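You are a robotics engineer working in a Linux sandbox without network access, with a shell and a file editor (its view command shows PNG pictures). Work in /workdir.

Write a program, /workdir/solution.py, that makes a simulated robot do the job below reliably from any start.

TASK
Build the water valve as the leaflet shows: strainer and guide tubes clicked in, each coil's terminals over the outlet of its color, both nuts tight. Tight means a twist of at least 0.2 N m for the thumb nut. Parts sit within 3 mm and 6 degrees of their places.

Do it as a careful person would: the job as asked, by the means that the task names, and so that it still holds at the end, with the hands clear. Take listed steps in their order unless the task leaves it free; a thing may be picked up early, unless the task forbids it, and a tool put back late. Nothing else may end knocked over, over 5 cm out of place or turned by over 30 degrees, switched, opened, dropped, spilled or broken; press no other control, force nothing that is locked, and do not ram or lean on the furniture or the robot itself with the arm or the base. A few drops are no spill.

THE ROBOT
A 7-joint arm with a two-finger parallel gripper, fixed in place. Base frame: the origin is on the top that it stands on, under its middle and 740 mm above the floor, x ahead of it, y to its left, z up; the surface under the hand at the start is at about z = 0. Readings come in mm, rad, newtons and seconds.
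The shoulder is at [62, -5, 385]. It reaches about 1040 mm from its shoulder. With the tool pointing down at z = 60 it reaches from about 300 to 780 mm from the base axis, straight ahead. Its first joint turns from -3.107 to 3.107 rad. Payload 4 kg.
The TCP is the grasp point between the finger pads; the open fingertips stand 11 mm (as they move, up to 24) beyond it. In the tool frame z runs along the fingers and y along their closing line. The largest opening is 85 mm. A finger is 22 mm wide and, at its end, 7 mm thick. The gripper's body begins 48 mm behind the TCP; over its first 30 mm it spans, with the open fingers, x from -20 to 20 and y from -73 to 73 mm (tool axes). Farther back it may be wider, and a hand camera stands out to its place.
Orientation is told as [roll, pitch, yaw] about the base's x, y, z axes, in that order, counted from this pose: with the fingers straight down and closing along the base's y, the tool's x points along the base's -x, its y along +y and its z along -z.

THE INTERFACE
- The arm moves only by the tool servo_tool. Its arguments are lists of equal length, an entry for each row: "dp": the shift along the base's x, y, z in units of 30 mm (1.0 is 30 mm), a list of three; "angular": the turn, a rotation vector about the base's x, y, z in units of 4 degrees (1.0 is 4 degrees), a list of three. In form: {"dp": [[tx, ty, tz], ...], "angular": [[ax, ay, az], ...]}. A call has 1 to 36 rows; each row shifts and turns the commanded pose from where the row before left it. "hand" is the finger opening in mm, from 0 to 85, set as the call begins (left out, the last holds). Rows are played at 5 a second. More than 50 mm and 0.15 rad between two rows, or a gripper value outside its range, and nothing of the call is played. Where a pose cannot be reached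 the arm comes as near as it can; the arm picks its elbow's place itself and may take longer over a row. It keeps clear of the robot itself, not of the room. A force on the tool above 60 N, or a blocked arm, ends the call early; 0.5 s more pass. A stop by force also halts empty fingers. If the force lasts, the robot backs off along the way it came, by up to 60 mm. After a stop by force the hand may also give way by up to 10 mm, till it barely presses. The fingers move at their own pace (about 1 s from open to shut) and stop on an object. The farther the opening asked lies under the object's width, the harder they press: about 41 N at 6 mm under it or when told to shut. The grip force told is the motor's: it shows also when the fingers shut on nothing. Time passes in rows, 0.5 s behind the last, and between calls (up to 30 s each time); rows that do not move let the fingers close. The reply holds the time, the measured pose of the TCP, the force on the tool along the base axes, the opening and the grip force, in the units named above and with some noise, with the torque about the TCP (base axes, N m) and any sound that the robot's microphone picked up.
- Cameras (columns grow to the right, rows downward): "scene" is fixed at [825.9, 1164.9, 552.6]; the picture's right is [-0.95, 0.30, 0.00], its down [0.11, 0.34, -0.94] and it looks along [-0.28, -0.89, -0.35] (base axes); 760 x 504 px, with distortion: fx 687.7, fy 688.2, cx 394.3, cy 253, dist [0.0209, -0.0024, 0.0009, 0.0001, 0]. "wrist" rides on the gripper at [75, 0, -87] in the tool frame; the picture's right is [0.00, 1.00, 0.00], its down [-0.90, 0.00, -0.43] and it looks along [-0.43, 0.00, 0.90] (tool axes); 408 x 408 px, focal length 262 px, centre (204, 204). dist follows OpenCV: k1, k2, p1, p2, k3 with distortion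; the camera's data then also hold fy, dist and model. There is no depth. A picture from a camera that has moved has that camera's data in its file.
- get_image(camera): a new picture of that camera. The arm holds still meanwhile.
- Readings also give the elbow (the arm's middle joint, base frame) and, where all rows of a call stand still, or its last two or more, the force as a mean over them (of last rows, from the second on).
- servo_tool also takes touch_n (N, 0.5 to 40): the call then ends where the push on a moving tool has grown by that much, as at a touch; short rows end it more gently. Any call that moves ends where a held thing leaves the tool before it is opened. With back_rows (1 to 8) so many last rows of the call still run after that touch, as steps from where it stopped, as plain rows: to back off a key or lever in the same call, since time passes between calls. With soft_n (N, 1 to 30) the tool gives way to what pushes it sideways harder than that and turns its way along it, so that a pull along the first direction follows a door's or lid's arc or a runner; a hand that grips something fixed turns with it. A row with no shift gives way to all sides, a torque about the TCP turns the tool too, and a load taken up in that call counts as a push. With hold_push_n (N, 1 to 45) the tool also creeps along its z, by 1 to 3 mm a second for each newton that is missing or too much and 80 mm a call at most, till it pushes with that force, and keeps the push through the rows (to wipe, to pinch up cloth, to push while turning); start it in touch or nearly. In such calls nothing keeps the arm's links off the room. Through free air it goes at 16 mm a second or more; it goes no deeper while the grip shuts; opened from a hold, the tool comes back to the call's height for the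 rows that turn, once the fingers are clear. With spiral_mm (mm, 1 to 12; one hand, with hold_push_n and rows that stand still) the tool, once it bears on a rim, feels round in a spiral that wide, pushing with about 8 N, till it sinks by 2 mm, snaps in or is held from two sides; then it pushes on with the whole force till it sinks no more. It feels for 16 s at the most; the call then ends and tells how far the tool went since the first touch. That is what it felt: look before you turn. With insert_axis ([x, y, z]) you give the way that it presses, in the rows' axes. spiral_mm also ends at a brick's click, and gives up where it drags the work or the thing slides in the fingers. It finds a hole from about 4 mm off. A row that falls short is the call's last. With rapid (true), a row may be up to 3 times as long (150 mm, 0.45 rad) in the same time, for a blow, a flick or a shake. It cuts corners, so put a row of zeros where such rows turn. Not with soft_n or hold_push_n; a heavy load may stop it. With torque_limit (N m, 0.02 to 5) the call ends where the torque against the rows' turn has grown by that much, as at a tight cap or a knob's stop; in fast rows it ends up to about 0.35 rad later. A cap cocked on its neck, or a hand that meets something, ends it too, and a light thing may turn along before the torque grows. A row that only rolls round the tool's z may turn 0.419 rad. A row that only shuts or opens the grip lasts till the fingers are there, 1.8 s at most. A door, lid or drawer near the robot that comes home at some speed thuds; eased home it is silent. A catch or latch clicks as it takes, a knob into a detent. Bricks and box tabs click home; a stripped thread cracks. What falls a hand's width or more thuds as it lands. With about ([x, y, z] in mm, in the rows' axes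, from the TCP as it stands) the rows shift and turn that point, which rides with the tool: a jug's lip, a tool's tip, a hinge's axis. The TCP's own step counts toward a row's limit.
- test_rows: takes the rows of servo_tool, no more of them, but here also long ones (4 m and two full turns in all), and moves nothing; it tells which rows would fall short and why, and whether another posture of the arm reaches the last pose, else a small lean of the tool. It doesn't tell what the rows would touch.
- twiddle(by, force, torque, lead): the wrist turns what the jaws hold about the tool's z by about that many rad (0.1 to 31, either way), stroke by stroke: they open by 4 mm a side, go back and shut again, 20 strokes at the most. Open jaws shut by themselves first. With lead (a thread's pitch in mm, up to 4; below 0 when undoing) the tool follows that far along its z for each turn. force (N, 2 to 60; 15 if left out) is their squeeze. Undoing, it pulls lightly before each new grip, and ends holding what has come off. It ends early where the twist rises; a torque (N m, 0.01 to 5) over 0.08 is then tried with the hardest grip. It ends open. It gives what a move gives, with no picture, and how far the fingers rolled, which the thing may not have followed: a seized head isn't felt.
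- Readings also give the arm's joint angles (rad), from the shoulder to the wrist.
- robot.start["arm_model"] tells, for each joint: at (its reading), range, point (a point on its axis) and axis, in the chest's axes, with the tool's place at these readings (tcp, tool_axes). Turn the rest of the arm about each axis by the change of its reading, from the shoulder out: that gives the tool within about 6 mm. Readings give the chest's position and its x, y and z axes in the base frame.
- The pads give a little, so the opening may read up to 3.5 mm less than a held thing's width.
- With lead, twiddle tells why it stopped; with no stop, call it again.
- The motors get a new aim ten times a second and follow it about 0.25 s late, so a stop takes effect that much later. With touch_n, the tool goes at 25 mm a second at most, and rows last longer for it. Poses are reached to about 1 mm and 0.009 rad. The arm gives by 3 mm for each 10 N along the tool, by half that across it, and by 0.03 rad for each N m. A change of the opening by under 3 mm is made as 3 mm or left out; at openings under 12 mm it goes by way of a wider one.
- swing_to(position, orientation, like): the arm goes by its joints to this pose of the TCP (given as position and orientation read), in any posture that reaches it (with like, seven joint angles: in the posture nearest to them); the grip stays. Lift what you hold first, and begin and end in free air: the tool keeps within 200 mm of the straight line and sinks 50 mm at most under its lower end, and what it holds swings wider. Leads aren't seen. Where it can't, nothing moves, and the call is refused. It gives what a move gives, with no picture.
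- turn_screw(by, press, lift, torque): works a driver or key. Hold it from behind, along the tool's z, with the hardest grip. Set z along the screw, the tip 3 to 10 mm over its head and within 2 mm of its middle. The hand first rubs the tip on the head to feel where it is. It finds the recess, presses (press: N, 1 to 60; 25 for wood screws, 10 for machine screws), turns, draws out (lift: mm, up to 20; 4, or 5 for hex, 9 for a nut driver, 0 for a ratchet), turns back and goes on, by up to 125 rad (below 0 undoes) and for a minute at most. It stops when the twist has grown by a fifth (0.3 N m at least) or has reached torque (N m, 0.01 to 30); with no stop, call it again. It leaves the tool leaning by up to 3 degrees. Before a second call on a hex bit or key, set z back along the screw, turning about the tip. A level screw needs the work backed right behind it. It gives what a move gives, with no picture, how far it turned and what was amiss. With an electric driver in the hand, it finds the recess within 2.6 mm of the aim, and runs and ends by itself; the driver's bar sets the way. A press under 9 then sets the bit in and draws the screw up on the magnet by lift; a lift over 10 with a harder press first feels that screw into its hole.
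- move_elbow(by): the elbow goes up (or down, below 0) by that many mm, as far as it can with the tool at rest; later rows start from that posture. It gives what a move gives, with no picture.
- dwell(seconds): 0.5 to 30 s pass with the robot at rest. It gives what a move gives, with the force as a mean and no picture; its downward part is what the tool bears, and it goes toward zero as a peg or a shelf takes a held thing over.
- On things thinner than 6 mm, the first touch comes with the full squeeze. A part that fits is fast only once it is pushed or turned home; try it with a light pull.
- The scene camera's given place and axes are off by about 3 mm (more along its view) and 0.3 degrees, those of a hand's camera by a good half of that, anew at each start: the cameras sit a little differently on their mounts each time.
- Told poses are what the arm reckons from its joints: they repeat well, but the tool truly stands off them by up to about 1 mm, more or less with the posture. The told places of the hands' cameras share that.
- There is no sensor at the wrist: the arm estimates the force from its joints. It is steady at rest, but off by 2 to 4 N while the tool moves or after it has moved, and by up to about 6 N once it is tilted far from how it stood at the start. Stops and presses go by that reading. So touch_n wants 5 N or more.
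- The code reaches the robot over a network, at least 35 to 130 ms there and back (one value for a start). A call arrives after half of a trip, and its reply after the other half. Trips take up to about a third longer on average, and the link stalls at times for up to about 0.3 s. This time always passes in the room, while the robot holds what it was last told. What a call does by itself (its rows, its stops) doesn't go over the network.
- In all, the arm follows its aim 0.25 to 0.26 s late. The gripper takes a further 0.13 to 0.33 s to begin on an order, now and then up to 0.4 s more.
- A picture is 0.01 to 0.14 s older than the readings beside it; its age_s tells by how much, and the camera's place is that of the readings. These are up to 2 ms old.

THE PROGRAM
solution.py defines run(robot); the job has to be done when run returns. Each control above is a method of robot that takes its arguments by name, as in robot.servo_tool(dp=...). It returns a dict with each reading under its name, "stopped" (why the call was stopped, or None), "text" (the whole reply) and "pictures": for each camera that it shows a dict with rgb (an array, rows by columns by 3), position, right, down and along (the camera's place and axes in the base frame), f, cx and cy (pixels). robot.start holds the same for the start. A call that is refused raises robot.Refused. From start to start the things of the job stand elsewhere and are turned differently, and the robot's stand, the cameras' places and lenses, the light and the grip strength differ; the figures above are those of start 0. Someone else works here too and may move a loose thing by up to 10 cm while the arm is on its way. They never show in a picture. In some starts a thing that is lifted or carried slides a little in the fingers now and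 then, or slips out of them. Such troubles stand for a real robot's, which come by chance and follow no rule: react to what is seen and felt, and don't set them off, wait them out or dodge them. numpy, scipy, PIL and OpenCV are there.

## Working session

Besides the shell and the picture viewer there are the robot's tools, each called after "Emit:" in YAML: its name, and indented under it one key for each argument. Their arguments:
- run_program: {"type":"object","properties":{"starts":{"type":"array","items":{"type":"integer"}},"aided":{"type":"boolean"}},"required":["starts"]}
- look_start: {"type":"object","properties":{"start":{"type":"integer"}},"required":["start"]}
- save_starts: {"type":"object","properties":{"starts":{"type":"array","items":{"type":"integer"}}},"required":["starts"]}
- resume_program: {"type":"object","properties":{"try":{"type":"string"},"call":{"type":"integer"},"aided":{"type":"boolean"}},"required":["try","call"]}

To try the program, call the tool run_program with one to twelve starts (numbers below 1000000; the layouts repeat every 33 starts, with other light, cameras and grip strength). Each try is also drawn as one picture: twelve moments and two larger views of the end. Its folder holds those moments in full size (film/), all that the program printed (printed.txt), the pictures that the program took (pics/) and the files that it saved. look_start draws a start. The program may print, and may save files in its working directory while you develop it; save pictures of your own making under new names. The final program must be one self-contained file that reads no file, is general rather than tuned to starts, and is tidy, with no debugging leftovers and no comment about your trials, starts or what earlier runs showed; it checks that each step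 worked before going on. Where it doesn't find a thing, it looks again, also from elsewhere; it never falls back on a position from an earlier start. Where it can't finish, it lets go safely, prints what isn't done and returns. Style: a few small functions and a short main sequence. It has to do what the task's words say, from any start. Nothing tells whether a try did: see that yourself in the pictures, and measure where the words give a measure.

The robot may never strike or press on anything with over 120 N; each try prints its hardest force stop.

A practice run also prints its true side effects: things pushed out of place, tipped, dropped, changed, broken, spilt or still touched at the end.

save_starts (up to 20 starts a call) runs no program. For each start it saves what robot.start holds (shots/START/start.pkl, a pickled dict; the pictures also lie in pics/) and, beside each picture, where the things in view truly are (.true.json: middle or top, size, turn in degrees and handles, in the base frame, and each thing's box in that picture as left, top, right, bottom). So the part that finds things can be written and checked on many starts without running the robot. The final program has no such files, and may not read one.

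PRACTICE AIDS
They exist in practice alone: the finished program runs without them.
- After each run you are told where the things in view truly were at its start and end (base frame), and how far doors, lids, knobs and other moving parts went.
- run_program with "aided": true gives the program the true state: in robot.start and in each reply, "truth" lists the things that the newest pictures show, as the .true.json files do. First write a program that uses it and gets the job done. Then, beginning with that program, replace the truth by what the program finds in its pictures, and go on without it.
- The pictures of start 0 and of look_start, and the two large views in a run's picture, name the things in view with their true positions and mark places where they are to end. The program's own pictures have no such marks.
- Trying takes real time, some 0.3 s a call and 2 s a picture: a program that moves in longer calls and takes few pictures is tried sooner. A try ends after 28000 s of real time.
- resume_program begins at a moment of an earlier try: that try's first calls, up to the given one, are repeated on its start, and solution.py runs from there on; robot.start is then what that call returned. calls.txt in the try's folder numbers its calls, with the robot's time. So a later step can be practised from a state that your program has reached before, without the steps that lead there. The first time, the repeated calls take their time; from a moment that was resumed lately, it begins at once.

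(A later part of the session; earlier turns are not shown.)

```bash
cd /workdir; cat src/20_vision.py src/30_arm.py
```

```text
# ---------------------------------------------------------------- pictures

class Camera:
    """A pinhole camera; `free` is 1 where the hand is not in the way."""

    def __init__(self, picture):
        self.focal = np.array([picture["f"], picture.get("fy", picture["f"])])
        self.centre = np.array([picture["cx"], picture["cy"]]) - 0.5
        axes = np.array([picture[name] for name in ("right", "down", "along")]).T
        self.pose = shift(*picture["position"]) @ turn(Rotation.from_matrix(axes).as_rotvec())
        self.free = np.ones(picture["rgb"].shape[:2], np.float32)

    @property
    def eye(self):
        return self.pose[:3, 3]

    def at(self, pose):
        moved = copy.copy(self)
        moved.pose = pose
        return moved

    def project(self, points):
        local = (points - self.eye) @ self.pose[:3, :3]
        return local[..., :2] / np.maximum(local[..., 2:], 1) * self.focal + self.centre

    def ground(self, pixels, z):
        """Where the rays through these pixels meet the height z."""
        flat = (np.asarray(pixels, float) - self.centre) / self.focal
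        rays = np.concatenate([flat, np.ones_like(flat[..., :1])], -1) @ self.pose[:3, :3].T
        return self.eye + rays * (z - self.eye[2]) / np.minimum(rays[..., 2:], -1e-3)

    def pixel_size(self, point):
        return norm(point - self.eye, axis=-1) / self.focal[0]

    def cover(self, image, pieces, pose, border=2):
        """Blanks what these pieces of a shape cover in the image."""
        for piece in pieces:
            corners = apply(pose @ piece.pose, piece.hull)
            corners = corners[(corners - self.eye) @ self.pose[:3, 2] > 15]
            if len(corners):
                hull = cv2.convexHull(self.project(corners).round().astype(np.int32))
                cv2.fillConvexPoly(image, hull, 0)
                cv2.polylines(image, [hull], True, 0, 2 * border)

    def sees(self, points, others=()):
        seen = sample(self.free, self.project(points)) > 0.9
        for other in others:
            if seen.any():
                seen[seen] = ~other.hides(self.eye, points[seen])
        return seen


class View(Camera):
    """A picture with its camera."""

    def __init__(self, picture):
        super().__init__(picture)
        self.rgb = picture["rgb"].astype(np.float32)
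        if "dist" in picture:
            lens = np.array([[self.focal[0], 0, self.centre[0]], [0, self.focal[1], self.centre[1]], [0, 0, 1]])
            self.rgb = cv2.undistort(self.rgb, lens, np.asarray(picture["dist"], float))
        self.smooth = cv2.GaussianBlur(self.rgb, (0, 0), 0.6)
        level = np.log(self.smooth + 8)
        self.chroma = level[..., ::2] - level[..., 1:2]
        self.fields, self.paints = {}, {}

    def tell_paints(self, wood):
        """How well each pixel's colour goes with each paint. `wood` is the table's chroma in this camera."""
        red, blue = (self.chroma - wood).transpose(2, 0, 1)
        warm = red + 0.48 * blue
        light = (self.smooth[..., 1] + 8) / (cv2.medianBlur(self.rgb[..., 1].astype(np.uint8), 51) + 8.0)
        paints = {"red": ramp(warm, 0.25, 0.45),
                  "brown": ramp(warm, 0.04, 0.12) * ramp(warm, 0.5, 0.38) * ramp(blue, -0.4, -0.25),
                  "green": ramp(warm, -0.08, -0.2) * ramp(red, -0.05, -0.15) * ramp(blue, 0.25, 0.15),
                  "blue": ramp(blue, 0.35, 0.45),
                  "brass": ramp(blue, -0.17, -0.32) * ramp(red, -0.22, -0.12) * ramp(warm, 0.15, 0.05),
                  "white": ramp(blue, 0.05, 0.17) * ramp(blue, 0.48, 0.38) * ramp(abs(warm), 0.14, 0.07),
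                  "black": ramp(light, 0.85, 0.55) * ramp(abs(warm), 0.2, 0.1)}
        self.paints = {name: paint.astype(np.float32) for name, paint in paints.items()}

    def edge_field(self, blur):
        """Each pixel's edge as the cosine and sine of twice its direction, near 0 where there is no sharp edge."""
        if not self.fields:
            dx, dy = (cv2.Scharr(np.log(self.smooth + 30), -1, *order, scale=1 / 32) for order in ((1, 0), (0, 1)))
            shading = sum((cv2.GaussianBlur(slope, (0, 0), 3.5) ** 2).sum(2) for slope in (dx, dy))
            xx, yy, xy = (dx * dx).sum(2), (dy * dy).sum(2), (dx * dy).sum(2)
            sharp = ramp(shading / (xx + yy + 1e-9), 0.7, 0.25) * self.free / (xx + yy + 0.035 ** 2)
            self.fields[0] = np.dstack([(yy - xx) * sharp, -2 * xy * sharp])
        if blur not in self.fields:
            self.fields[blur] = cv2.GaussianBlur(self.fields[0], (0, 0), blur)
        return self.fields[blur]

    def without(self, things):
        """The view with the edges of these things taken out of its edge field."""
        field, expected = self.edge_field(0), np.zeros_like(self.edge_field(0))
        for thing in things:
            if self.sees(thing.skin[::20]).any():
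                points, along, _ = seen_edges(thing, self, [other for other in things if other is not thing], 1.5)
                pixels = self.project(apply(thing.pose, points)).round().astype(int)
                for near in itertools.product((-1, 0, 1), repeat=2):
                    columns, rows = np.clip(pixels + near, 0, np.array(field.shape[1::-1]) - 1).T
                    expected[rows, columns] = doubled(along)
        rest = self.at(self.pose)
        rest.fields = {0: field - expected * np.maximum((field * expected).sum(2, keepdims=True), 0)}
        return rest


def doubled(along):
    """The cosine and sine of twice the angle of these directions."""
    return np.stack([along[:, 0] ** 2 - along[:, 1] ** 2, 2 * along[:, 0] * along[:, 1]], 1)


def sample(image, pixels):
    if not pixels.size:
        return np.zeros(pixels.shape[:-1] + image.shape[2:])
    grid = np.asarray(pixels, np.float32).reshape(-1, pixels.shape[-2], 2)
    return cv2.remap(image, grid, None, cv2.INTER_LINEAR).reshape(pixels.shape[:-1] + image.shape[2:])


def blobs(mask, least=3):
    _, _, stats, centres = cv2.connectedComponentsWithStats(mask.astype(np.uint8))
    return centres[1:][stats[1:, cv2.CC_STAT_AREA] >= least]


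def seen_edges(thing, view, others, spacing):
    """The thing's edge points (own frame) that nothing hides, their directions in the picture, and their share."""
    step = spacing * view.pixel_size(thing.middle)
    points, directions = thing.shape.outline(apply(inv(thing.pose), view.eye), step)
    placed = apply(thing.pose, points)
    along = view.project(apply(thing.pose, points + 0.01 * directions)) - view.project(placed)
    seen = view.sees(placed, others)
    return points[seen], unit(along[seen]), seen.mean()


def edge_scores(thing, view, others=(), shifts=np.zeros((1, 3)), blur=0, spacing=2.0):
    """How well the thing's edges lie on the picture's for each shift, and the share and the number of them seen."""
    points, along, share = seen_edges(thing, view, others, spacing)
    if len(points) < 6:
        return np.zeros(len(shifts)), 0.0, 0
    field = sample(view.edge_field(blur), view.project(apply(thing.pose, points) + shifts[:, None]))
    return field.reshape(len(shifts), -1) @ doubled(along).ravel() / len(points), share, len(points)


def square(reach, step):
    run = np.arange(-round(reach / step), round(reach / step) + 1) * step
    return np.array([(x, y, 0.0) for x in run for y in run])


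def nearest_edges(view, pixels, across, reach):
    """How far across each point the clearest near edge lies in the picture, and how clear it is."""
    run = np.arange(-reach - 0.75, reach + 0.76, 0.25)
    line = pixels[:, None] + across[:, None] * run[:, None]
    beside = (across @ [[0, 1], [-1, 0]])[:, None]
    values = sum(sample(view.smooth, line + k * beside) for k in (-1, 0, 1)) / 3
    slope, run = norm(values[:, 4:] - values[:, :-4], axis=2), run[3:-3]
    before, here, after = slope[:, :-2], slope[:, 1:-1], slope[:, 2:]
    worth = ((here >= before) & (here > after)) * np.sqrt(here) * np.exp(-(run / reach) ** 2)
    best = np.arange(len(pixels)), worth.argmax(1)
    between = (before - after)[best] / np.minimum((before - 2 * here + after)[best], -1e-6) / 2
    strength = here[best] / (values.mean((1, 2)) + 30)
    return run[best[1]] + 0.25 * between, (worth[best] > 0) * strength ** 2 / (strength ** 2 + 0.08 ** 2)


def slack(x=0.0, y=0.0, z=0.0, roll=0.0, pitch=0.0, yaw=0.0):
    """The ways in which a pose may be off, and by how much: one shift and turn to a row. Angles are in degrees."""
    rows = np.diag([x, y, z, rad(roll), rad(pitch), rad(yaw)])
    return rows[rows.any(1)]


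def refine(thing, views, play, others=(), reaches=(3, 2, 1.5, 1.5), mount=slack(), spacing=2.0):
    """Moves a thing, within its `play`, till its edges lie on the pictures'.

    The camera may be off on its `mount`, too. Returns the thing and the camera's true pose in its told frame.
    """
    def moved(amounts):
        own, camera = amounts[:len(play)] @ play, amounts[len(play):] @ mount
        return thing.moved(own[:3], own[3:]), shift(*camera[:3]) @ turn(camera[3:])

    amounts = np.zeros(len(play) + len(mount))
    for reach in reaches:
        (now, offset), rows = moved(amounts), []
        nudged = [moved(amounts + step) for step in 0.01 * np.eye(len(amounts))]
        for view in views:
            camera = view.at(view.pose @ offset)
            points, along, _ = seen_edges(now, camera, others, spacing)
            if len(points) >= 6:
                across, pixels = along @ [[0, 1], [-1, 0]], camera.project(apply(now.pose, points))
                slopes = [((view.at(view.pose @ nudge).project(apply(other.pose, points)) - pixels) * across).sum(1)
                          for other, nudge in nudged]
                rows.append(np.column_stack([*nearest_edges(view, pixels, across, reach), np.transpose(slopes) / 0.01]))
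        if not rows:
            break
        table, step = np.vstack(rows), 0 * amounts
        gaps, clear, slopes = table[:, 0], table[:, 1], table[:, 2:]
        for _ in range(8):
            weighted = slopes.T * clear / (1 + ((gaps - slopes @ step) * 2.5 / reach) ** 2) ** 2
            step = np.linalg.solve(weighted @ slopes + np.eye(len(amounts)), weighted @ gaps - amounts)
        amounts += step
    return moved(amounts)


# ---------------------------------------------------------------- the arm

class Trouble(Exception):
    """Something did not work, and may be tried again."""


class Hopeless(Exception):
    """The job can't be finished."""


def line(start, goal, step=40.0):
    """Poses along a straight line, one row apart."""
    way, rotation = goal[:3, 3] - start[:3, 3], rotation_between(start, goal)
    count = int(max(norm(way) / step, norm(rotation) / 0.13)) + 1
    return [shift(*start[:3, 3] + way * t) @ turn(rotation * t) @ shift(*-start[:3, 3]) @ start
            for t in np.arange(1, count + 1) / count]


def raised(pose, height):
    return shift(z=height) @ pose


def lean_of(tool):
    return np.arccos(np.clip(-tool[2, 2], -1, 1))


class Joints:
    """Foretells what the arm's joints do."""

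    def __init__(self, start):
        model, chest = start["arm_model"], np.array(start["chest position"])
        self.points, self.axes = model["point"] + chest, unit(np.array(model["axis"]))
        self.zero, self.limits = np.array(model["at"]), np.array(model["range"])
        self.tool = shift(*model["tcp"] + chest) @ turn(Rotation.from_matrix(model["tool_axes"]).inv().as_rotvec())
        self.shoulder = np.append(self.points[0, :2], self.points[1, 2])
        self.wrist = apply(inv(self.tool), self.points[5])
        self.barred = []

    def forward(self, angles):
        """The tool's pose, and a point and the axis of each joint."""
        pose, points, axes = np.eye(4), [], []
        for point, axis, angle in zip(self.points, self.axes, angles - self.zero):
            points.append(pose[:3, :3] @ point + pose[:3, 3])
            axes.append(pose[:3, :3] @ axis)
            hinge = turn(axis * angle)
            hinge[:3, 3] = point - hinge[:3, :3] @ point
            pose = pose @ hinge
        return pose @ self.tool, np.array(points), np.array(axes)

    def stretch(self, pose):
        return norm(apply(pose, self.wrist) - self.shoulder)

    def within_reach(self, pose):
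        return 249 < self.stretch(pose) < 726

    def column(self, pose, height):
        """Poses one row apart from this one up to a height, drawn aside where the arm's reach calls for it."""
        poses = []
        for lift in np.linspace(0, height - pose[2, 3], int((height - pose[2, 3]) / 25) + 2)[1:]:
            x, y, z = apply(pose, self.wrist) + Z * lift - self.shoulder
            radius = np.sqrt(np.clip(x * x + y * y, 249 ** 2 - z * z, 726 ** 2 - z * z))
            poses.append(shift(*np.array([x, y]) * (radius / np.hypot(x, y) - 1), lift) @ pose)
        return poses

    def rough(self, pose):
        """A first guess of the joint angles for a pose."""
        bearing = heading(apply(pose, self.wrist) - self.shoulder)
        upright = turn(unit(np.cross(Z, pose[:3, 2])) * lean_of(pose)) @ pose
        return np.array([bearing, 0.7, 0, 1.7, 0, 0.7, wrap(heading(upright[:3, 0]) - bearing)])

    def correct(self, angles, goal, ease=np.ones(7), wish=np.zeros(7)):
        """A step of the joints toward the goal, as like `wish` as may be, and how far off the goal was."""
        pose, points, axes = self.forward(angles)
        slopes = np.hstack([np.cross(axes, pose[:3, 3] - points) / 300, axes])
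        error = np.append((goal[:3, 3] - pose[:3, 3]) / 300, rotation_between(pose, goal))
        eased = slopes * ease[:, None]
        return wish + eased @ np.linalg.solve(slopes.T @ eased + 1e-4 * np.eye(6), error - wish @ slopes), norm(error)

    def posture(self, goal):
        """Joint angles for a pose, with the elbow up and the forearm hardly twisted; None if there are none."""
        angles, twists = self.rough(goal), np.array([0, 0, 1, 0, 1, 0, 0])
        for _ in range(25):
            step, error = self.correct(angles, goal, 9 - 8 * twists, -0.4 * angles * twists)
            angles = wrap(angles + step / max(1, 2 * abs(step).max()))
            if abs(step).max() < 0.003:
                break
        return angles if error < 0.01 and self.allows(angles, 0.12) else None

    def allows(self, angles, margin=0.02):
        margins = np.where(np.arange(7) == 3, 0.005, margin)
        return ((angles > self.limits[:, 0] + margins) & (angles < self.limits[:, 1] - margins)).all()

    def follow(self, angles, path):
        """The angles after the tool has gone along the path; None if it can't."""
        for goal in path if angles is not None else ():
            for _ in range(3):
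                step, error = self.correct(angles, goal)
                angles = angles + step
            if error > 0.01 or not self.allows(angles):
                return None
        return angles

    def links_clear(self, angles, things):
        shoulder, elbow, wrist = self.forward(angles)[1][[1, 3, 5]]
        return clearance(np.vstack([np.linspace(shoulder, elbow, 12), np.linspace(elbow, wrist, 9)]), things, 70) > 65

    def swings(self, first, last, skin, things, room):
        """The postures at which to halt on the joints' straight way, so that no swing bulges; None if it isn't clear."""
        count = 12 * int(max(abs(last - first) / (0.7, 0.7, 0.7, 0.7, 1.5, 1, 3)) + 1)
        postures, places = np.linspace(first, last, count + 1), []
        for angles in postures:
            pose = self.forward(angles)[0]
            places.append(pose[:3, 3])
            if clearance(apply(pose, skin), things, table=True) < room or not self.links_clear(angles, things):
                return None
        for stride in (count, count // 2, count // 3, count // 4):
            legs = [np.array(places[start:start + stride + 1]) for start in range(0, count, stride)]
            if all(norm(np.cross(leg - leg[0], unit(leg[-1] - leg[0])), axis=1).max() < 150
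                   and leg[:, 2].min() > leg[[0, -1], 2].min() - 35 for leg in legs):
                return postures[stride::stride]
        return None

    def is_barred(self, goal):
        """Whether the arm has already failed to get to such a pose."""
        return any(norm(goal[:3, 3] - pose[:3, 3]) < 15 and norm(rotation_between(goal, pose)) < 0.15 for pose in self.barred)

    def plan(self, start, angles, goal, skin, things):
        """A clear way for a hand with this skin: rows up, swings across and rows down. None if there is none."""
        for height in () if self.is_barred(goal) else (0, 110, 150, 200, 260, 340):
            rise = self.column(start, height) if height > start[2, 3] else []
            over, *sink = *self.column(goal, max(height, goal[2, 3] + 10))[::-1], goal
            up = rise[-1] if rise else start
            room = min(clearance(apply(pose, skin), things, 26, table=True) for pose in (up, over)) - 2
            first, last = (self.follow(angles, rise), self.posture(over)) if room > 10 else (None, None)
            end = self.follow(last, sink)
            if (first is not None and end is not None and self.links_clear(end, things)
                    and all(clearance(apply(pose, skin), things) > 0 for pose in rise + sink)):
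                halts = self.swings(first, last, skin, things, room)
                if halts is not None:
                    return Way(rise, [(self.forward(halt)[0], halt) for halt in halts[:-1]] + [(over, last)], sink, end)
        return None

    def glide(self, start, angles, goal, skin, things):
        """A way of gentle rows alone that is no higher than the things under it call for. None if there is none."""
        last = None if self.is_barred(goal) else self.posture(goal)
        if last is None:
            return None
        count = int(max(norm(goal[:3, 3] - start[:3, 3]) / 22, abs(last - angles).max() / 0.1)) + 1
        track = [start, *(self.forward(between)[0] for between in np.linspace(angles, last, count + 1)[1:-1]), goal]
        needs = []
        for pose in track:
            points = apply(pose, skin)
            least = max(CARRY_HEIGHT - points[:, 2].min(), 0 if pose is start or pose is goal else -np.inf)
            lifts = (lift for lift in least + np.arange(0, 170, 8) if clearance(points + Z * lift, things, 13) > 12)
            needs.append(pose[2, 3] + next(lifts, np.inf))
            if needs[-1] == np.inf:
                return None
        rows_apart = np.maximum(abs(np.subtract.outer(range(count + 1), range(count + 1))) - 1, 0)
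        heights = (np.array(needs) - 15 * rows_apart).max(1)
        stations = [start, *(raised(pose, height - pose[2, 3]) for pose, height in zip(track, heights)), goal]
        path = [pose for one, other in itertools.pairwise(stations) for pose in line(one, other, 28)]
        end = self.follow(angles, path)
        if end is None or abs(end - last).max() > 0.7 or not self.links_clear(end, things):
            return None
        return Way([], [], path, end)


# Rows up, swings to poses with their postures, the remaining rows, and the joint angles at the end.
Way = collections.namedtuple("Way", "rise swings rows angles")
CARRY_HEIGHT = 38  # above all loose parts


class Arm:
    """The robot with its latest readings. `load` is the kind of part that it holds, and the grip."""

    def __init__(self, robot):
        self.robot, self.reading, self.joints = robot, robot.start, Joints(robot.start)
        self.eye = apply(inv(self.pose), robot.start["pictures"]["wrist"]["position"])
        self.offset, self.wood = np.eye(4), None
        self.heard, self.load, self.dropped = "", None, None

    @property
    def pose(self):
        rotation = Rotation.from_euler("xyz", self.reading["orientation"]).as_rotvec()
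        return shift(*self.reading["position"]) @ turn(rotation) @ DOWN

    @property
    def width(self):
        return self.reading["width"]

    @property
    def angles(self):
        return np.array(self.reading["joint angles"])

    @property
    def holds(self):
        return self.reading["finger_force"] > 1.5

    @property
    def held(self):
        kind, grip = self.load
        return Thing(kind, self.pose @ inv(grip.tool))

    def call(self, control, **arguments):
        try:
            self.reading = getattr(self.robot, control)(**arguments)
        except self.robot.Refused as refusal:
            raise Trouble(f"{control} was refused: {refusal}") from refusal
        self.heard += self.reading["text"]
        if self.load and ("left the tool" in self.reading["text"] or not self.holds):
            self.dropped, self.load = self.held, None
            raise Trouble(f"the {self.dropped.kind} slipped out of the fingers")
        return self.reading["stopped"]

    def play(self, path, start=None, **options):
        """Moves through the poses, one to a row, as from `start` or else from where it is. Gives why it was stopped."""
        steps = list(zip([self.pose if start is None else start, *path], path))
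        return self.call("servo_tool", dp=[((b[:3, 3] - a[:3, 3]) / 30).tolist() for a, b in steps],
                         angular=[(rotation_between(a, b) / rad(4)).tolist() for a, b in steps], **options)

    def move(self, goal, **options):
        return self.play(line(self.pose, goal), **options)

    def set_fingers(self, width):
        self.move(self.pose, hand=float(width))

    def press(self, force, **options):
        """Pushes straight down with this force, and takes the push off again."""
        self.play([self.pose] * 6, hold_push_n=force, insert_axis=[0, 0, -1], **options)
        for _ in range(3):
            if self.reading["ft_force"][2] > 6:
                self.move(raised(self.pose, 0.25 * self.reading["ft_force"][2]))

    def expect(self, pose, stopped):
        if stopped or norm(self.pose[:3, 3] - pose[:3, 3]) > 6 or norm(rotation_between(self.pose, pose)) > 0.06:
            raise Trouble(f"the hand did not get where it was sent ({stopped or 'it fell short'})")

    def plan(self, goal, skin, things):
        return self.joints.plan(self.pose, self.angles, goal, skin, things)

    def travel(self, way, hand=None):
        """Goes the planned way. The fingers narrow to `hand` as it begins, or widen to it as it ends."""
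        if way is None:
            raise Trouble("there is no clear way for the hand")
        opening = {"hand": float(hand)} if hand else {}
        narrows = hand and hand < self.width - 3
        if way.rise or narrows:
            rows = way.rise or [self.pose]
            self.expect(rows[-1], self.play(rows, **opening if narrows else {}))
        try:
            for pose, angles in way.swings:
                orientation = Rotation.from_matrix((pose @ DOWN)[:3, :3]).as_euler("xyz").tolist()
                self.expect(pose, self.call("swing_to", position=pose[:3, 3].tolist(), orientation=orientation, like=angles.tolist()))
            for first in range(0, len(way.rows), 36):
                rows = way.rows[first:first + 36]
                self.expect(rows[-1], self.play(rows, **opening))
        except Trouble:
            self.joints.barred += [] if self.dropped else way.rows[-1:]
            raise

    def rise(self, height):
        if height > self.pose[2, 3]:
            self.play(self.joints.column(self.pose, height))

    def view(self, picture=None):
        view = View(picture or self.robot.get_image(camera="wrist")["pictures"]["wrist"])
        view.pose = view.pose @ self.offset
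        view.cover(view.free, fingers(round(self.width)).pieces, self.pose)
        if self.wood is not None:
            view.tell_paints(self.wood)
        return view
```

```bash
cd /workdir; cat src/40_find.py src/50_grips.py
```

```text
# ---------------------------------------------------------------- finding things

def best_shifts(guesses, view, shifts, others=(), blur=1.0, spacing=3.0):
    """The guesses, each shifted to where its edges lie best on the picture's; those that explain most come first."""
    tried = []
    for guess in guesses:
        scores, _, count = edge_scores(guess, view, others, apply(turn(Z * heading(guess.pose[:, 0])), shifts), blur, spacing)
        offset = apply(turn(Z * heading(guess.pose[:, 0])), shifts[scores.argmax()])
        tried.append(((scores.max() - 0.15) * count, guess.moved(offset)))
    return [thing for gain, thing in sorted(tried, key=lambda entry: -entry[0]) if gain > 0]


def clearest(things, view, play):
    """Refines the things and gives the one that fits best, if it fits well."""
    fitted = [refine(thing, [view], play)[0] for thing in things]
    rated = [(np.sqrt(share) * scores[0], thing) for thing in fitted for scores, share, _ in [edge_scores(thing, view)]]
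    score, thing = max(rated, key=lambda entry: entry[0], default=(0, None))
    return thing if score > 0.3 else None


def find_valve(view):
    """Tries the valve's body at every blue or green spot, taking that for one of its outlets."""
    red, green, blue = np.log(view.smooth + 20).transpose(2, 0, 1)
    masks = {"green": green - np.maximum(red, blue) > 0.08, "blue": (blue - red > 0.4) & (blue > green)}
    guesses = [Thing("valve", shift(*spot[:2]) @ turn(Z * yaw) @ shift(-SEATS[colour], 39))
               for colour, mask in masks.items() for spot in view.ground(blobs(mask), 17) if 150 < norm(spot[:2]) < 850
               for yaw in rad(np.arange(0, 360, 5))]
    facing = [guess for guess in guesses if guess.pose[:3, 1] @ unit(guess.pose[:3, 3]) > -0.1]
    return clearest(best_shifts(facing, view, square(9, 3))[:6], view, slack(10, 10, yaw=5))


def find_beside(valve, kind, place, view):
    """Looks for the leaflet or the holder in a wide field about a place beside the valve."""
    guesses = [Thing(kind, valve.pose @ shift(*place) @ turn(Z * yaw)) for yaw in rad(np.arange(-24, 25, 2))]
    return clearest(best_shifts(guesses, view, square(160, 4), blur=1.2)[:2], view, slack(10, 10, yaw=5))


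def paint_score(part, view, others):
    """How well the picture has the part's colours where the part would show them."""
    shares = []
    for paint, points in part.shape.paints:
        points = apply(part.pose, points)
        points = points[view.sees(points, [part, *others])]
        if len(points) > 5:
            shares.append(sample(view.paints[paint], view.project(points)).mean())
    return np.mean(shares) if shares else 0.5


def match(part, view, others, leeway=0):
    """How well a part matches a picture, within some leeway, and how much that picture has to say about it."""
    size = view.pixel_size(part.middle)
    if size > 2.2 or not view.sees(apply(part.pose, part.shape.skin[::40])).any():
        return 0.0, 0.0
    shifts = square(leeway, 0.7 * size)
    scores, share, _ = edge_scores(part, view, others, shifts)
    paint = paint_score(part.moved(shifts[scores.argmax()]), view, others)
    return scores.max() * (0.3 + 0.7 * ramp(paint, 0, 0.6)), ramp(share, 0.3, 1) ** 2 / max(size, 0.7) ** 2


@functools.cache
def resting(kind, tilt):
    """The part's pose as it rests over the origin with its axis tilted by so many degrees."""
    pose = turn(X * rad(tilt))
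    lowest = apply(pose @ turn(Z * np.pi), SHAPES[kind].skin)[:, 2].min()
    return shift(*-apply(pose, SHAPES[kind].middle)[:2], -lowest) @ pose


def has_heading(part):
    return part.kind in ("yoke", "holder") or "coil" in part.kind or 0.1 < part.tilt < 3


def spots(view, kind, known, fallen):
    """Pixels, the likeliest first, with this colour and with edges in several directions, outside the known things."""
    free = view.free.copy()
    for thing in known:
        on_plate = thing.kind in ("valve", "holder") and SHAPES[kind].size < 25
        view.cover(free, thing.shape.pieces[int(on_plate):], thing.pose, 3)
    paints = {paint for paint, _ in SHAPES[kind].paints} if fallen and PARTS[kind].paint else {PARTS[kind].paint}
    colour = functools.reduce(np.maximum, (view.paints.get(paint, 1) for paint in paints))
    field = view.edge_field(0) * (ramp(norm(view.edge_field(0), axis=2), 0.25, 0.6) * free)[..., None]
    size = 4 / view.pixel_size(view.ground(view.centre, 0))
    corner = cv2.GaussianBlur(norm(field, axis=2), (0, 0), size) - norm(cv2.GaussianBlur(field, (0, 0), size), axis=2)
    level = cv2.GaussianBlur(corner * free * colour, (0, 0), size)
    while level.max() > 0.025:
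        pixel = cv2.minMaxLoc(level)[3]
        cv2.circle(level, pixel, round(5 * size), 0, -1)
        yield np.array(pixel)


def overlap(one, other):
    """Whether two things claim the same room."""
    return norm(one.middle - other.middle) < one.shape.size + other.shape.size and any(
        clearance(a.skin[::4], [b], 1) < -2.5 or b.kind != "valve" and b.shape.bounds.distance(apply(inv(b.pose), a.middle)) < 0
        for a, b in ((one, other), (other, one)))


class Bench:
    """What is known of the things on the table."""

    def __init__(self, valve, leaflet):
        self.valve, self.built, self.tight, self.loose = valve, {}, set(), []
        self.room = [leaflet, Thing("prop", leaflet.pose), Thing("wall", leaflet.pose),
                     Thing("stand", np.eye(4)), Thing("mast", np.eye(4))]
        self.guesses, self.views, self.fallen = [], [], set()
        # The field is watched in wide cells on the table and in small ones on the valve, which want a closer look.
        wide = apply(valve.pose, square(600, 40)) * (1, 1, 0) + Z * 15
        wide = np.array([cell for cell in wide[self.within(wide, 0.92)] if clearance(cell[None], self.room) > 10])
        small = apply(valve.pose, [(x, y, 0) for x in range(-108, 109, 18) for y in range(-54, 73, 18)])
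        self.cells = np.vstack([wide, small + np.outer(self.floor(small) + 5, Z)])
        self.near = np.repeat([370, 240], [len(wide), len(small)])
        self.unseen = np.repeat([1, 0.25], [len(wide), len(small)])

    @property
    def assembly(self):
        return [self.valve, *self.built.values()]

    @property
    def things(self):
        return self.assembly + self.room + self.loose

    def within(self, points, share=1.0):
        """Whether points lie in the field about the valve in which parts are looked for, or in its inner share."""
        return norm(apply(inv(self.valve.pose), points)[..., :2] / (600, 410), axis=-1) < share

    def besides(self, part):
        return [thing for thing in self.things if thing is not part and (thing not in self.loose or not overlap(thing, part))]

    def floor(self, points):
        """The height of the table, the valve or the holder under each of the points."""
        heights = np.zeros(len(points))
        for thing in self.assembly + [part for part in self.loose if part.kind == "holder"]:
            for piece in thing.shape.pieces:
                pose = thing.pose @ piece.pose
                z = apply(pose, piece.hull)[:, 2]
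                over = piece.distance(apply(inv(pose), points * (1, 1, 0) + Z * z.mean())) <= 0
                heights = np.maximum(heights, over * z.max())
        return heights

    def coverage(self, camera):
        """How well a camera shows each cell of the field."""
        seen = camera.sees(self.cells, self.assembly + self.room)
        return seen * ramp(norm(self.cells - camera.eye, axis=1) / self.near, 1.45, 1)

    def weigh(self, part, view):
        score, weight = match(part, view, self.besides(part), leeway=3)
        part.evidence = min(part.evidence + weight * (score - PARTS[part.kind].least), 0.6)
        return score

    def rests(self, view, kind, pixel):
        """The ways in which a part of this kind may rest at this pixel, but for its heading."""
        spec, heights = PARTS[kind], np.arange(0, 100 if kind in self.fallen else 5, 1.5)
        for tilt in spec.tilts[:None if kind in self.fallen else spec.usual]:
            rolls = range(60, 301, 40) if tilt == 90 and "coil" in kind else [0]
            parts = [Thing(kind, resting(kind, tilt) @ turn(Z * roll)) for roll in rad(rolls)]
            under = self.floor(view.ground(pixel, heights[:, None] + parts[0].middle[2])) * (kind != "holder")
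            for floor in set(under[abs(under - heights) < 1].round()) or [0]:
                yield [part.moved((*view.ground(pixel, part.middle[2] + floor)[:2], floor)) for part in parts], floor

    def search(self, view, kind, pixel):
        """The best match near this pixel for each way in which a part of this kind may rest."""
        for parts, floor in self.rests(view, kind, pixel):
            size, others = view.pixel_size(parts[0].middle), self.assembly if kind in self.fallen else ()
            others = [thing for thing in others if norm(thing.middle - parts[0].middle) < thing.shape.size + 30]
            if SHAPES[kind].size > 50:
                shifts = np.array([(x, y, 0) for x in np.arange(-96, 97, 4) for y in np.arange(-21, 22, 3)])
                guesses = [parts[0].moved(0, Z * yaw) for yaw in rad(np.arange(0, 180 if kind == "yoke" else 360, 4))]
                guesses = best_shifts(guesses, view, shifts, blur=1.5, spacing=7)[:3]
                guesses = best_shifts(guesses, view, square(3, size))
            else:
                yaws = rad(np.arange(0, 360 if has_heading(parts[0]) else 1, 15))
                guesses = [part.moved(0, Z * yaw) for part in parts for yaw in yaws]
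                guesses = best_shifts(guesses, view, square(16, max(1.7 * size, 1.5)))
            for guess in guesses[:1]:
                step = (self.floor(guess.middle[None])[0] - floor) * (kind != "holder")
                guess = guess.moved(Z * step * (abs(step) < 5))
                yield refine(guess, [view], slack(4, 4, yaw=8 * has_heading(guess)), others)[0]

    def choose(self):
        """Keeps the guesses that explain most and leave each other room."""
        self.guesses = [guess for guess in self.guesses if guess.evidence > -0.3]
        self.loose = []
        for guess in sorted(self.guesses, key=lambda guess: -guess.evidence * guess.shape.size):
            if guess.evidence > 0.01 and not any(overlap(guess, part) for part in self.loose):
                self.loose.append(guess)

    def missing(self, kind, evidence=0.2):
        return (PARTS[kind].count - sum(step.kind == kind for step in self.built)
                - sum(part.kind == kind and part.evidence > evidence for part in self.loose))

    def take_in(self, view):
        """Weighs what is known against a new picture, and looks for further parts in it."""
        view = view.without(self.assembly)
        self.views = self.views[-12:] + [view]
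        self.unseen *= 0.2 ** self.coverage(view)
        scores = {guess: self.weigh(guess, view) for guess in self.guesses}
        self.choose()
        for kind in PARTS:
            fallen = kind in self.fallen
            known = [part for part in self.loose if part.evidence > 0.2 or scores.get(part, 1) > PARTS[part.kind].least + 0.1]
            known = [part for part in known if part.kind != "holder"] if fallen else known + self.assembly
            for pixel in itertools.islice(spots(view, kind, known + self.room, fallen), 12 * (self.missing(kind) > 0)):
                place, fresh = view.ground(pixel, 12), [p for p in self.loose if p.kind == kind and p not in scores]
                if view.pixel_size(place) < 2 and self.within(place, 1 + 0.3 * fallen) and clearance(place[None], fresh, 20) > 15:
                    for part in self.search(view, kind, pixel):
                        if not any(overlap(part, thing) for thing in self.assembly + self.room):
                            self.consider(part, view)
            if fallen and self.missing(kind) > 0:
                self.try_seats(kind, view)

    def try_seats(self, kind, view):
        """Looks whether a part has fallen right into an empty place of its kind."""
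        for step in STEPS:
            if step.kind == kind and step not in self.built:
                part = Thing(kind, raised(self.valve.pose @ shift(*step.place), PROUD.get(kind, 0)))
                guesses = [part.moved(0, Z * yaw) for yaw in rad(range(0, 360 if "coil" in kind else 1, 10))]
                for guess in best_shifts(guesses, view, square(1, 1), self.assembly)[:1]:
                    self.consider(guess, view)

    def consider(self, part, view):
        score, weight = match(part, view, self.besides(part))
        if weight and score > PARTS[part.kind].least - 0.04:
            for earlier in self.views:
                self.weigh(part, earlier)
            self.guesses.append(part)
            self.choose()

    def forget(self, part):
        """Drops a part that leaves its place, and the pictures that show it there."""
        self.guesses = [guess for guess in self.guesses if guess is not part and not overlap(guess, part)]
        self.views = []
        self.choose()

    def lose(self, part):
        """Notes that a part is to be looked for about the place where it was."""
        self.forget(part)
        self.unseen += 3 * np.exp(-(norm((self.cells - part.middle)[:, :2], axis=1) / 130) ** 2)

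    def add(self, part):
        part.evidence = 0.3
        self.guesses.append(part)
        self.choose()


# ---------------------------------------------------------------- planning a move

# In the part's frame, `take` is the tool's pose as the fingers close and `tool` its pose once they hold.
# `rest` is the part's pose over the origin when it is let go.
Grip = collections.namedtuple("Grip", "take tool rest width opening")
Move = collections.namedtuple("Move", "grip way places")
Drag = collections.namedtuple("Drag", "tool pull way")
BACK = 50  # the hand looks at a part from this far before it takes it
HOVER = 14  # and at the part when it is this far from touching down


def bearings(part, tilt, fitting):
    """Ways to turn the tool to a part that is to be let go with this tilt, each with a cost.

    The tool spins about the part's axis and leans about the closing line. The yoke may also roll into the grip.
    """
    spins = (0, 180) if part.kind == "yoke" or fitting and "coil" in part.kind else range(0, 360, 15)
    leans = range(-30, 31, 5) if fitting else range(-175, 181, 5)
    rolls = (0, -5, 5, -12, 12, -20, 20) if part.kind == "yoke" else (0,)
    for spin, lean, roll in itertools.product(rad(spins), rad(leans), rad(rolls)):
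        spun = shift(z=9) @ turn(X * roll) @ shift(z=-9) @ turn(Z * spin)
        taking = part.pose @ spun @ turn(Y * lean) @ DOWN
        if lean_of(taking) < rad(66) and abs(taking[2, 1]) < 0.55:
            rest = resting(part.kind, tilt) @ turn(Z * np.copysign(np.pi / 2, lean)) if tilt else np.eye(4)
            both = np.array([lean_of(taking), lean_of(rest @ turn(Y * lean) @ DOWN)])
            if both[1] < rad(71):
                cost = 1.5 * both.sum() + 2 * both @ both + 6 * abs(taking[2, 1]) + 6 * abs(roll)
                yield (spun, spin, lean, rest), taking, cost


@functools.cache
def pinch(hold, lean, floors, aside):
    """The leaning tool's pose that has most of the hold between the pads, and the length that it holds.

    The hand stays above the `floors`, each given as the bottom row of a pose of the part over it.
    """
    turned, tip = turn(Y * lean) @ DOWN, fingertip(hold.width)
    skin, pad = apply(turned, hand_skin(hold.width + 10)), apply(turned, fingers(round(hold.width)).pieces[0].hull)
    x, depth, z = (grid.ravel() for grid in np.meshgrid(np.arange(-8, 9, 2), np.arange(0, 10, 1.0),
                                                        np.arange(hold.low - 8, hold.high + 1)))
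    origins = Z * z[:, None] - apply(turned, np.stack([x, 0 * x, tip - depth], 1))
    gap = np.min([origins @ up + height + (skin @ up).min() for *up, height in floors], axis=0)
    free = (origins[:, 2] + pad[:, 2].min() > hold.above - 0.01) & (gap > 0.5)
    axis = (Z * spread(hold.low, hold.high, 1)[:, None] - origins[:, None]) @ turned[:3, :3]
    inside = np.minimum(11 - abs(axis[..., 0]), np.minimum(tip - axis[..., 2] + 2, axis[..., 2] - tip + 37))
    held = ramp(inside, 1.5, 4).mean(1) * (hold.high - hold.low) * free
    best = np.argmax(np.minimum(held, 16) - 0.6 * abs(x - aside) - 2 * ramp(gap, 3, 0) - 100 * ~free)
    return shift(*origins[best]) @ turned, held[best]


def room_cost(tool, width, opening, things):
    """The price of little room for the hand, open and shut; infinite where there is none."""
    room = clearance(apply(tool, np.vstack([hand_skin(opening), fingers(round(width)).skin[:300]])), things, 9)
    return 4 * ((9 - room) / 6) ** 2 if room > 1.5 else np.inf


def cheapest(options, price):
    """Options in the order of their whole cost. Each comes with a first cost, and `price` adds the rest lazily."""
    queue = [(cost, False, number, option) for number, (option, cost) in enumerate(options)]
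    heapq.heapify(queue)
    while queue and queue[0][0] < np.inf:
        cost, priced, number, option = heapq.heappop(queue)
        if priced:
            yield option
        else:
            option, extra = price(option)
            heapq.heappush(queue, (cost + extra, True, number, option))


def way_cost(arm, start, goal):
    """The price of the way from start to goal, and of an awkward posture there."""
    before, after, stretch = arm.joints.rough(start), arm.joints.rough(goal), arm.joints.stretch(goal)
    return (0.25 * abs(after - before).max() + norm(goal[:3, 2:] - start[:3, 2:], axis=0) @ (0.25, 0.001)
            + 0.1 * abs(after[6]) + ramp(stretch, 330, 250) * lean_of(goal))


def grips(arm, bench, part, tilt, fitting):
    """Grips that have room where the part is, the best first."""
    others, on_floor = bench.besides(part), raised(part.pose, -part.skin[:, 2].min())

    def price(option):
        hold, (spun, spin, lean, rest) = option
        floors = tuple(tuple(pose[2].round(2)) for pose in (on_floor @ spun, rest))
        wanted, priced = min(9, 0.8 * (hold.high - max(hold.low, hold.above))), [(None, np.inf)]
        for aside, extra in itertools.product((0, -6, 6), (18, 8)):
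            tool, held = pinch(hold, lean, floors, aside)
            taking = part.pose @ spun @ tool
            if held < 0.5 * wanted or not all(arm.joints.within_reach(taking @ shift(z=-z)) for z in (0, BACK)):
                break
            grip = Grip(spun @ tool, turn(Z * spin) @ tool, rest @ turn(-Z * spin * bool(tilt)), hold.width, hold.width + extra)
            if (part.shape.gap(apply(grip.take, fingers(round(hold.width) + 3).skin)) < 0.2
                    or apply(grip.rest, part.shape.skin)[:, 2].min() < -0.6):
                break
            room = room_cost(taking, hold.width, hold.width + extra, others)
            priced.append((grip, room + (extra < 18) + abs(aside) / 5 + 4 * max(0, 1 - held / wanted)))
            if room < 1:
                break
        return min(priced, key=lambda entry: entry[1])

    holds = list(enumerate(HOLDS[part.kind][:1 if fitting else None]))
    return cheapest([((hold, bearing), cost + 2 * rank + way_cost(arm, arm.pose, taking))
                     for bearing, taking, cost in bearings(part, tilt, fitting) for rank, hold in holds], price)


def roomy(arm, start, grip, places, things):
    """Of the places (each with a cost) where a part may be let go, those that leave the hand room, the best first."""
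    def price(place):
        tool = place @ grip.rest @ grip.tool
        if not all(arm.joints.within_reach(raised(tool, up)) for up in (0, 60)):
            return None, np.inf
        cost = room_cost(tool, grip.width, grip.width + 9, things)
        return place, cost if cost == np.inf else cost + room_cost(tool @ shift(z=-BACK), grip.width, grip.width + 9, things)

    return cheapest([(place, cost + way_cost(arm, start, place @ grip.rest @ grip.tool)) for place, cost in places], price)


def clear_spots(bench, part):
    """A few clear spots of the table, handy to the part, the valve and the arm, each with a cost."""
    points = apply(bench.valve.pose, square(390, 30)) * (1, 1, 0)
    points = points[bench.within(points, 0.65) & (abs(norm(points, axis=1) - 530) < 170)]
    room = np.array([clearance(point + np.outer([12, 40], Z), bench.besides(part), 90) for point in points])
    costs = (norm(points - part.middle, axis=1) + norm(points - bench.valve.middle, axis=1)
             + abs(norm(points, axis=1) - 540)) / 800 + (90 - room) / 20
    chosen = []
    for index in np.argsort(costs):
        if room[index] > 35 and len(chosen) < 8 and all(norm(points[index] - spot) > 70 for spot, _ in chosen):
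            chosen.append((points[index], costs[index]))
    return chosen


def layovers(arm, bench, part, tilt):
    """Places to set a part down with this tilt. One that is left lying must be easy to stand up from there."""
    for spot, cost in clear_spots(bench, part):
        for yaw in range(0, 360, 30):
            place = shift(*spot) @ turn(Z * rad(yaw))
            next_tool = place @ shift(0, -12, 22) @ turn(X * rad(52)) @ turn(Z * rad(-90)) @ DOWN
            if tilt < 60 or (place[:3, 1] @ unit(spot) > 0.3 and arm.joints.within_reach(next_tool @ shift(z=-BACK)) and
                            clearance(apply(next_tool @ shift(z=-12), hand_skin(35)), bench.besides(part)) > 12):
                yield place, cost


def carried(grip, kind):
    """The skin of the hand with the part in it."""
    return np.vstack([hand_skin(grip.width), apply(inv(grip.tool), SHAPES[kind].skin[::4])])


def plan_carry(arm, start, angles, kind, grip, places, height, things):
    """The first of the places that the held part can be brought down on from this height, and the way there."""
    for place in places:
        goal = place @ grip.rest @ grip.tool
        ways = (plan(start, angles, raised(goal, height), carried(grip, kind), things)
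                for plan in (arm.joints.glide, arm.joints.plan))
        way = next(filter(None, ways), None)
        leave = [goal, *line(goal, goal @ shift(z=-BACK), 20), *arm.joints.column(goal @ shift(z=-BACK), 220)]
        if (way and arm.joints.follow(way.angles, leave) is not None
                and all(clearance(apply(pose, hand_skin(grip.width + 9)), things) > 1 for pose in leave)):
            return place, way
    return None


def plan_move(arm, bench, part, places, height, tilt=0, fitting=False):
    """A way to take the part and to bring it down on one of the places from this height; None if there is none."""
    others = bench.besides(part)
    pairs = ((grip, list(itertools.islice(roomy(arm, part.pose @ grip.take, grip, places, others), 6)))
             for grip in itertools.islice(grips(arm, bench, part, tilt, fitting), 200))
    for grip, options in itertools.islice((pair for pair in pairs if pair[1]), 25):
        tool = part.pose @ grip.take
        look = arm.plan(tool @ shift(z=-BACK), hand_skin(grip.opening), bench.things)
        angles = arm.joints.follow(look.angles, line(tool @ shift(z=-BACK), tool)) if look else None
        if angles is not None and plan_carry(arm, tool, angles, part.kind, grip, options, height, others):
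            return Move(grip, look, places)
    return None


def plan_fitting(arm, bench, part, step):
    """A move that takes the part straight into the valve, or None."""
    turns = (0,) if "coil" in part.kind else (0, 180) if part.kind == "yoke" else range(0, 360, 15)
    places = [(bench.valve.pose @ shift(*step.place) @ turn(Z * yaw), 0) for yaw in rad(turns)]
    return plan_move(arm, bench, part, places, step.entry + HOVER, fitting=True) if part.tilt < 0.2 else None


def plan_layover(arm, bench, part):
    """A move that sets the part down on a clear spot, as nearly upright as it can, or None."""
    moves = (plan_move(arm, bench, part, list(layovers(arm, bench, part, tilt)), HOVER, tilt)
             for tilt in PARTS[part.kind].tilts if rad(tilt) < min(part.tilt + 0.3, 2))
    return next(filter(None, moves), None)


def pulls(bench, part):
    """Shifts that slide a part into the open or toward the arm's easy reach, each with a cost."""
    others, skin = bench.besides(part), part.skin[::3] + Z * 1.5
    tightest = min(clearance(skin, others), 0) - 1
    for angle in rad(range(0, 360, 15)):
        way = np.array([np.cos(angle), np.sin(angle), 0])
        for length in range(5, 61, 5):
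            if clearance(skin + way * length, others) < tightest:
                break
            end = (part.middle + way * length) * (1, 1, 0) + Z * 35
            if length % 20 == 0:
                yield way * length, length / 80 - clearance(end[None], others, 32) / 4 + max(abs(norm(end) - 530) - 200, 0) / 15


def plan_drag(arm, bench, part):
    """Where to set the shut fingertips on a part that no grip gets at, and how to pull it from there; or None."""
    others, top = bench.besides(part), part.skin[part.skin[:, 2] > part.skin[:, 2].max() - 1].mean(0)

    def price(option):
        tool, pull = option
        poses = [shift(*pull * t - Z * 2) @ tool for t in np.linspace(0, 1, 7)]
        poses += [pose @ shift(z=-back) for pose in (poses[0], poses[-1]) for back in (15, 30, BACK)]
        cost = 0
        for pose in poses:
            cost = max(cost, room_cost(pose, 0, 0, others) if arm.joints.within_reach(pose) else np.inf)
            if cost == np.inf or apply(pose, hand_skin(0))[:, 2].min() < 1:
                return None, np.inf
        return option, cost

    tips = [(0, 0), (0, -7), (0, 7), (10, 8), (-10, -8), (20, -9), (-20, 9), (40, -10), (-40, 10)]
    tools = [shift(*top) @ turn(Z * rad(spin)) @ turn(Y * rad(lean)) @ DOWN @ shift(-x, 0, -fingertip(0))
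             for spin in range(0, 360, 30) for lean, x in tips]
    costs = [3 * lean_of(tool) + norm(np.cross(top - tool[:3, 3], tool[:3, 2])) / 7 + way_cost(arm, arm.pose, tool) for tool in tools]
    options = [((tool, pull), cost + extra) for pull, extra in pulls(bench, part) for tool, cost in zip(tools, costs)]
    for tool, pull in itertools.islice(cheapest(options, price), 20):
        way = arm.plan(tool @ shift(z=-BACK), hand_skin(30), bench.things)
        if way:
            return Drag(tool, pull, way)
    return None
```

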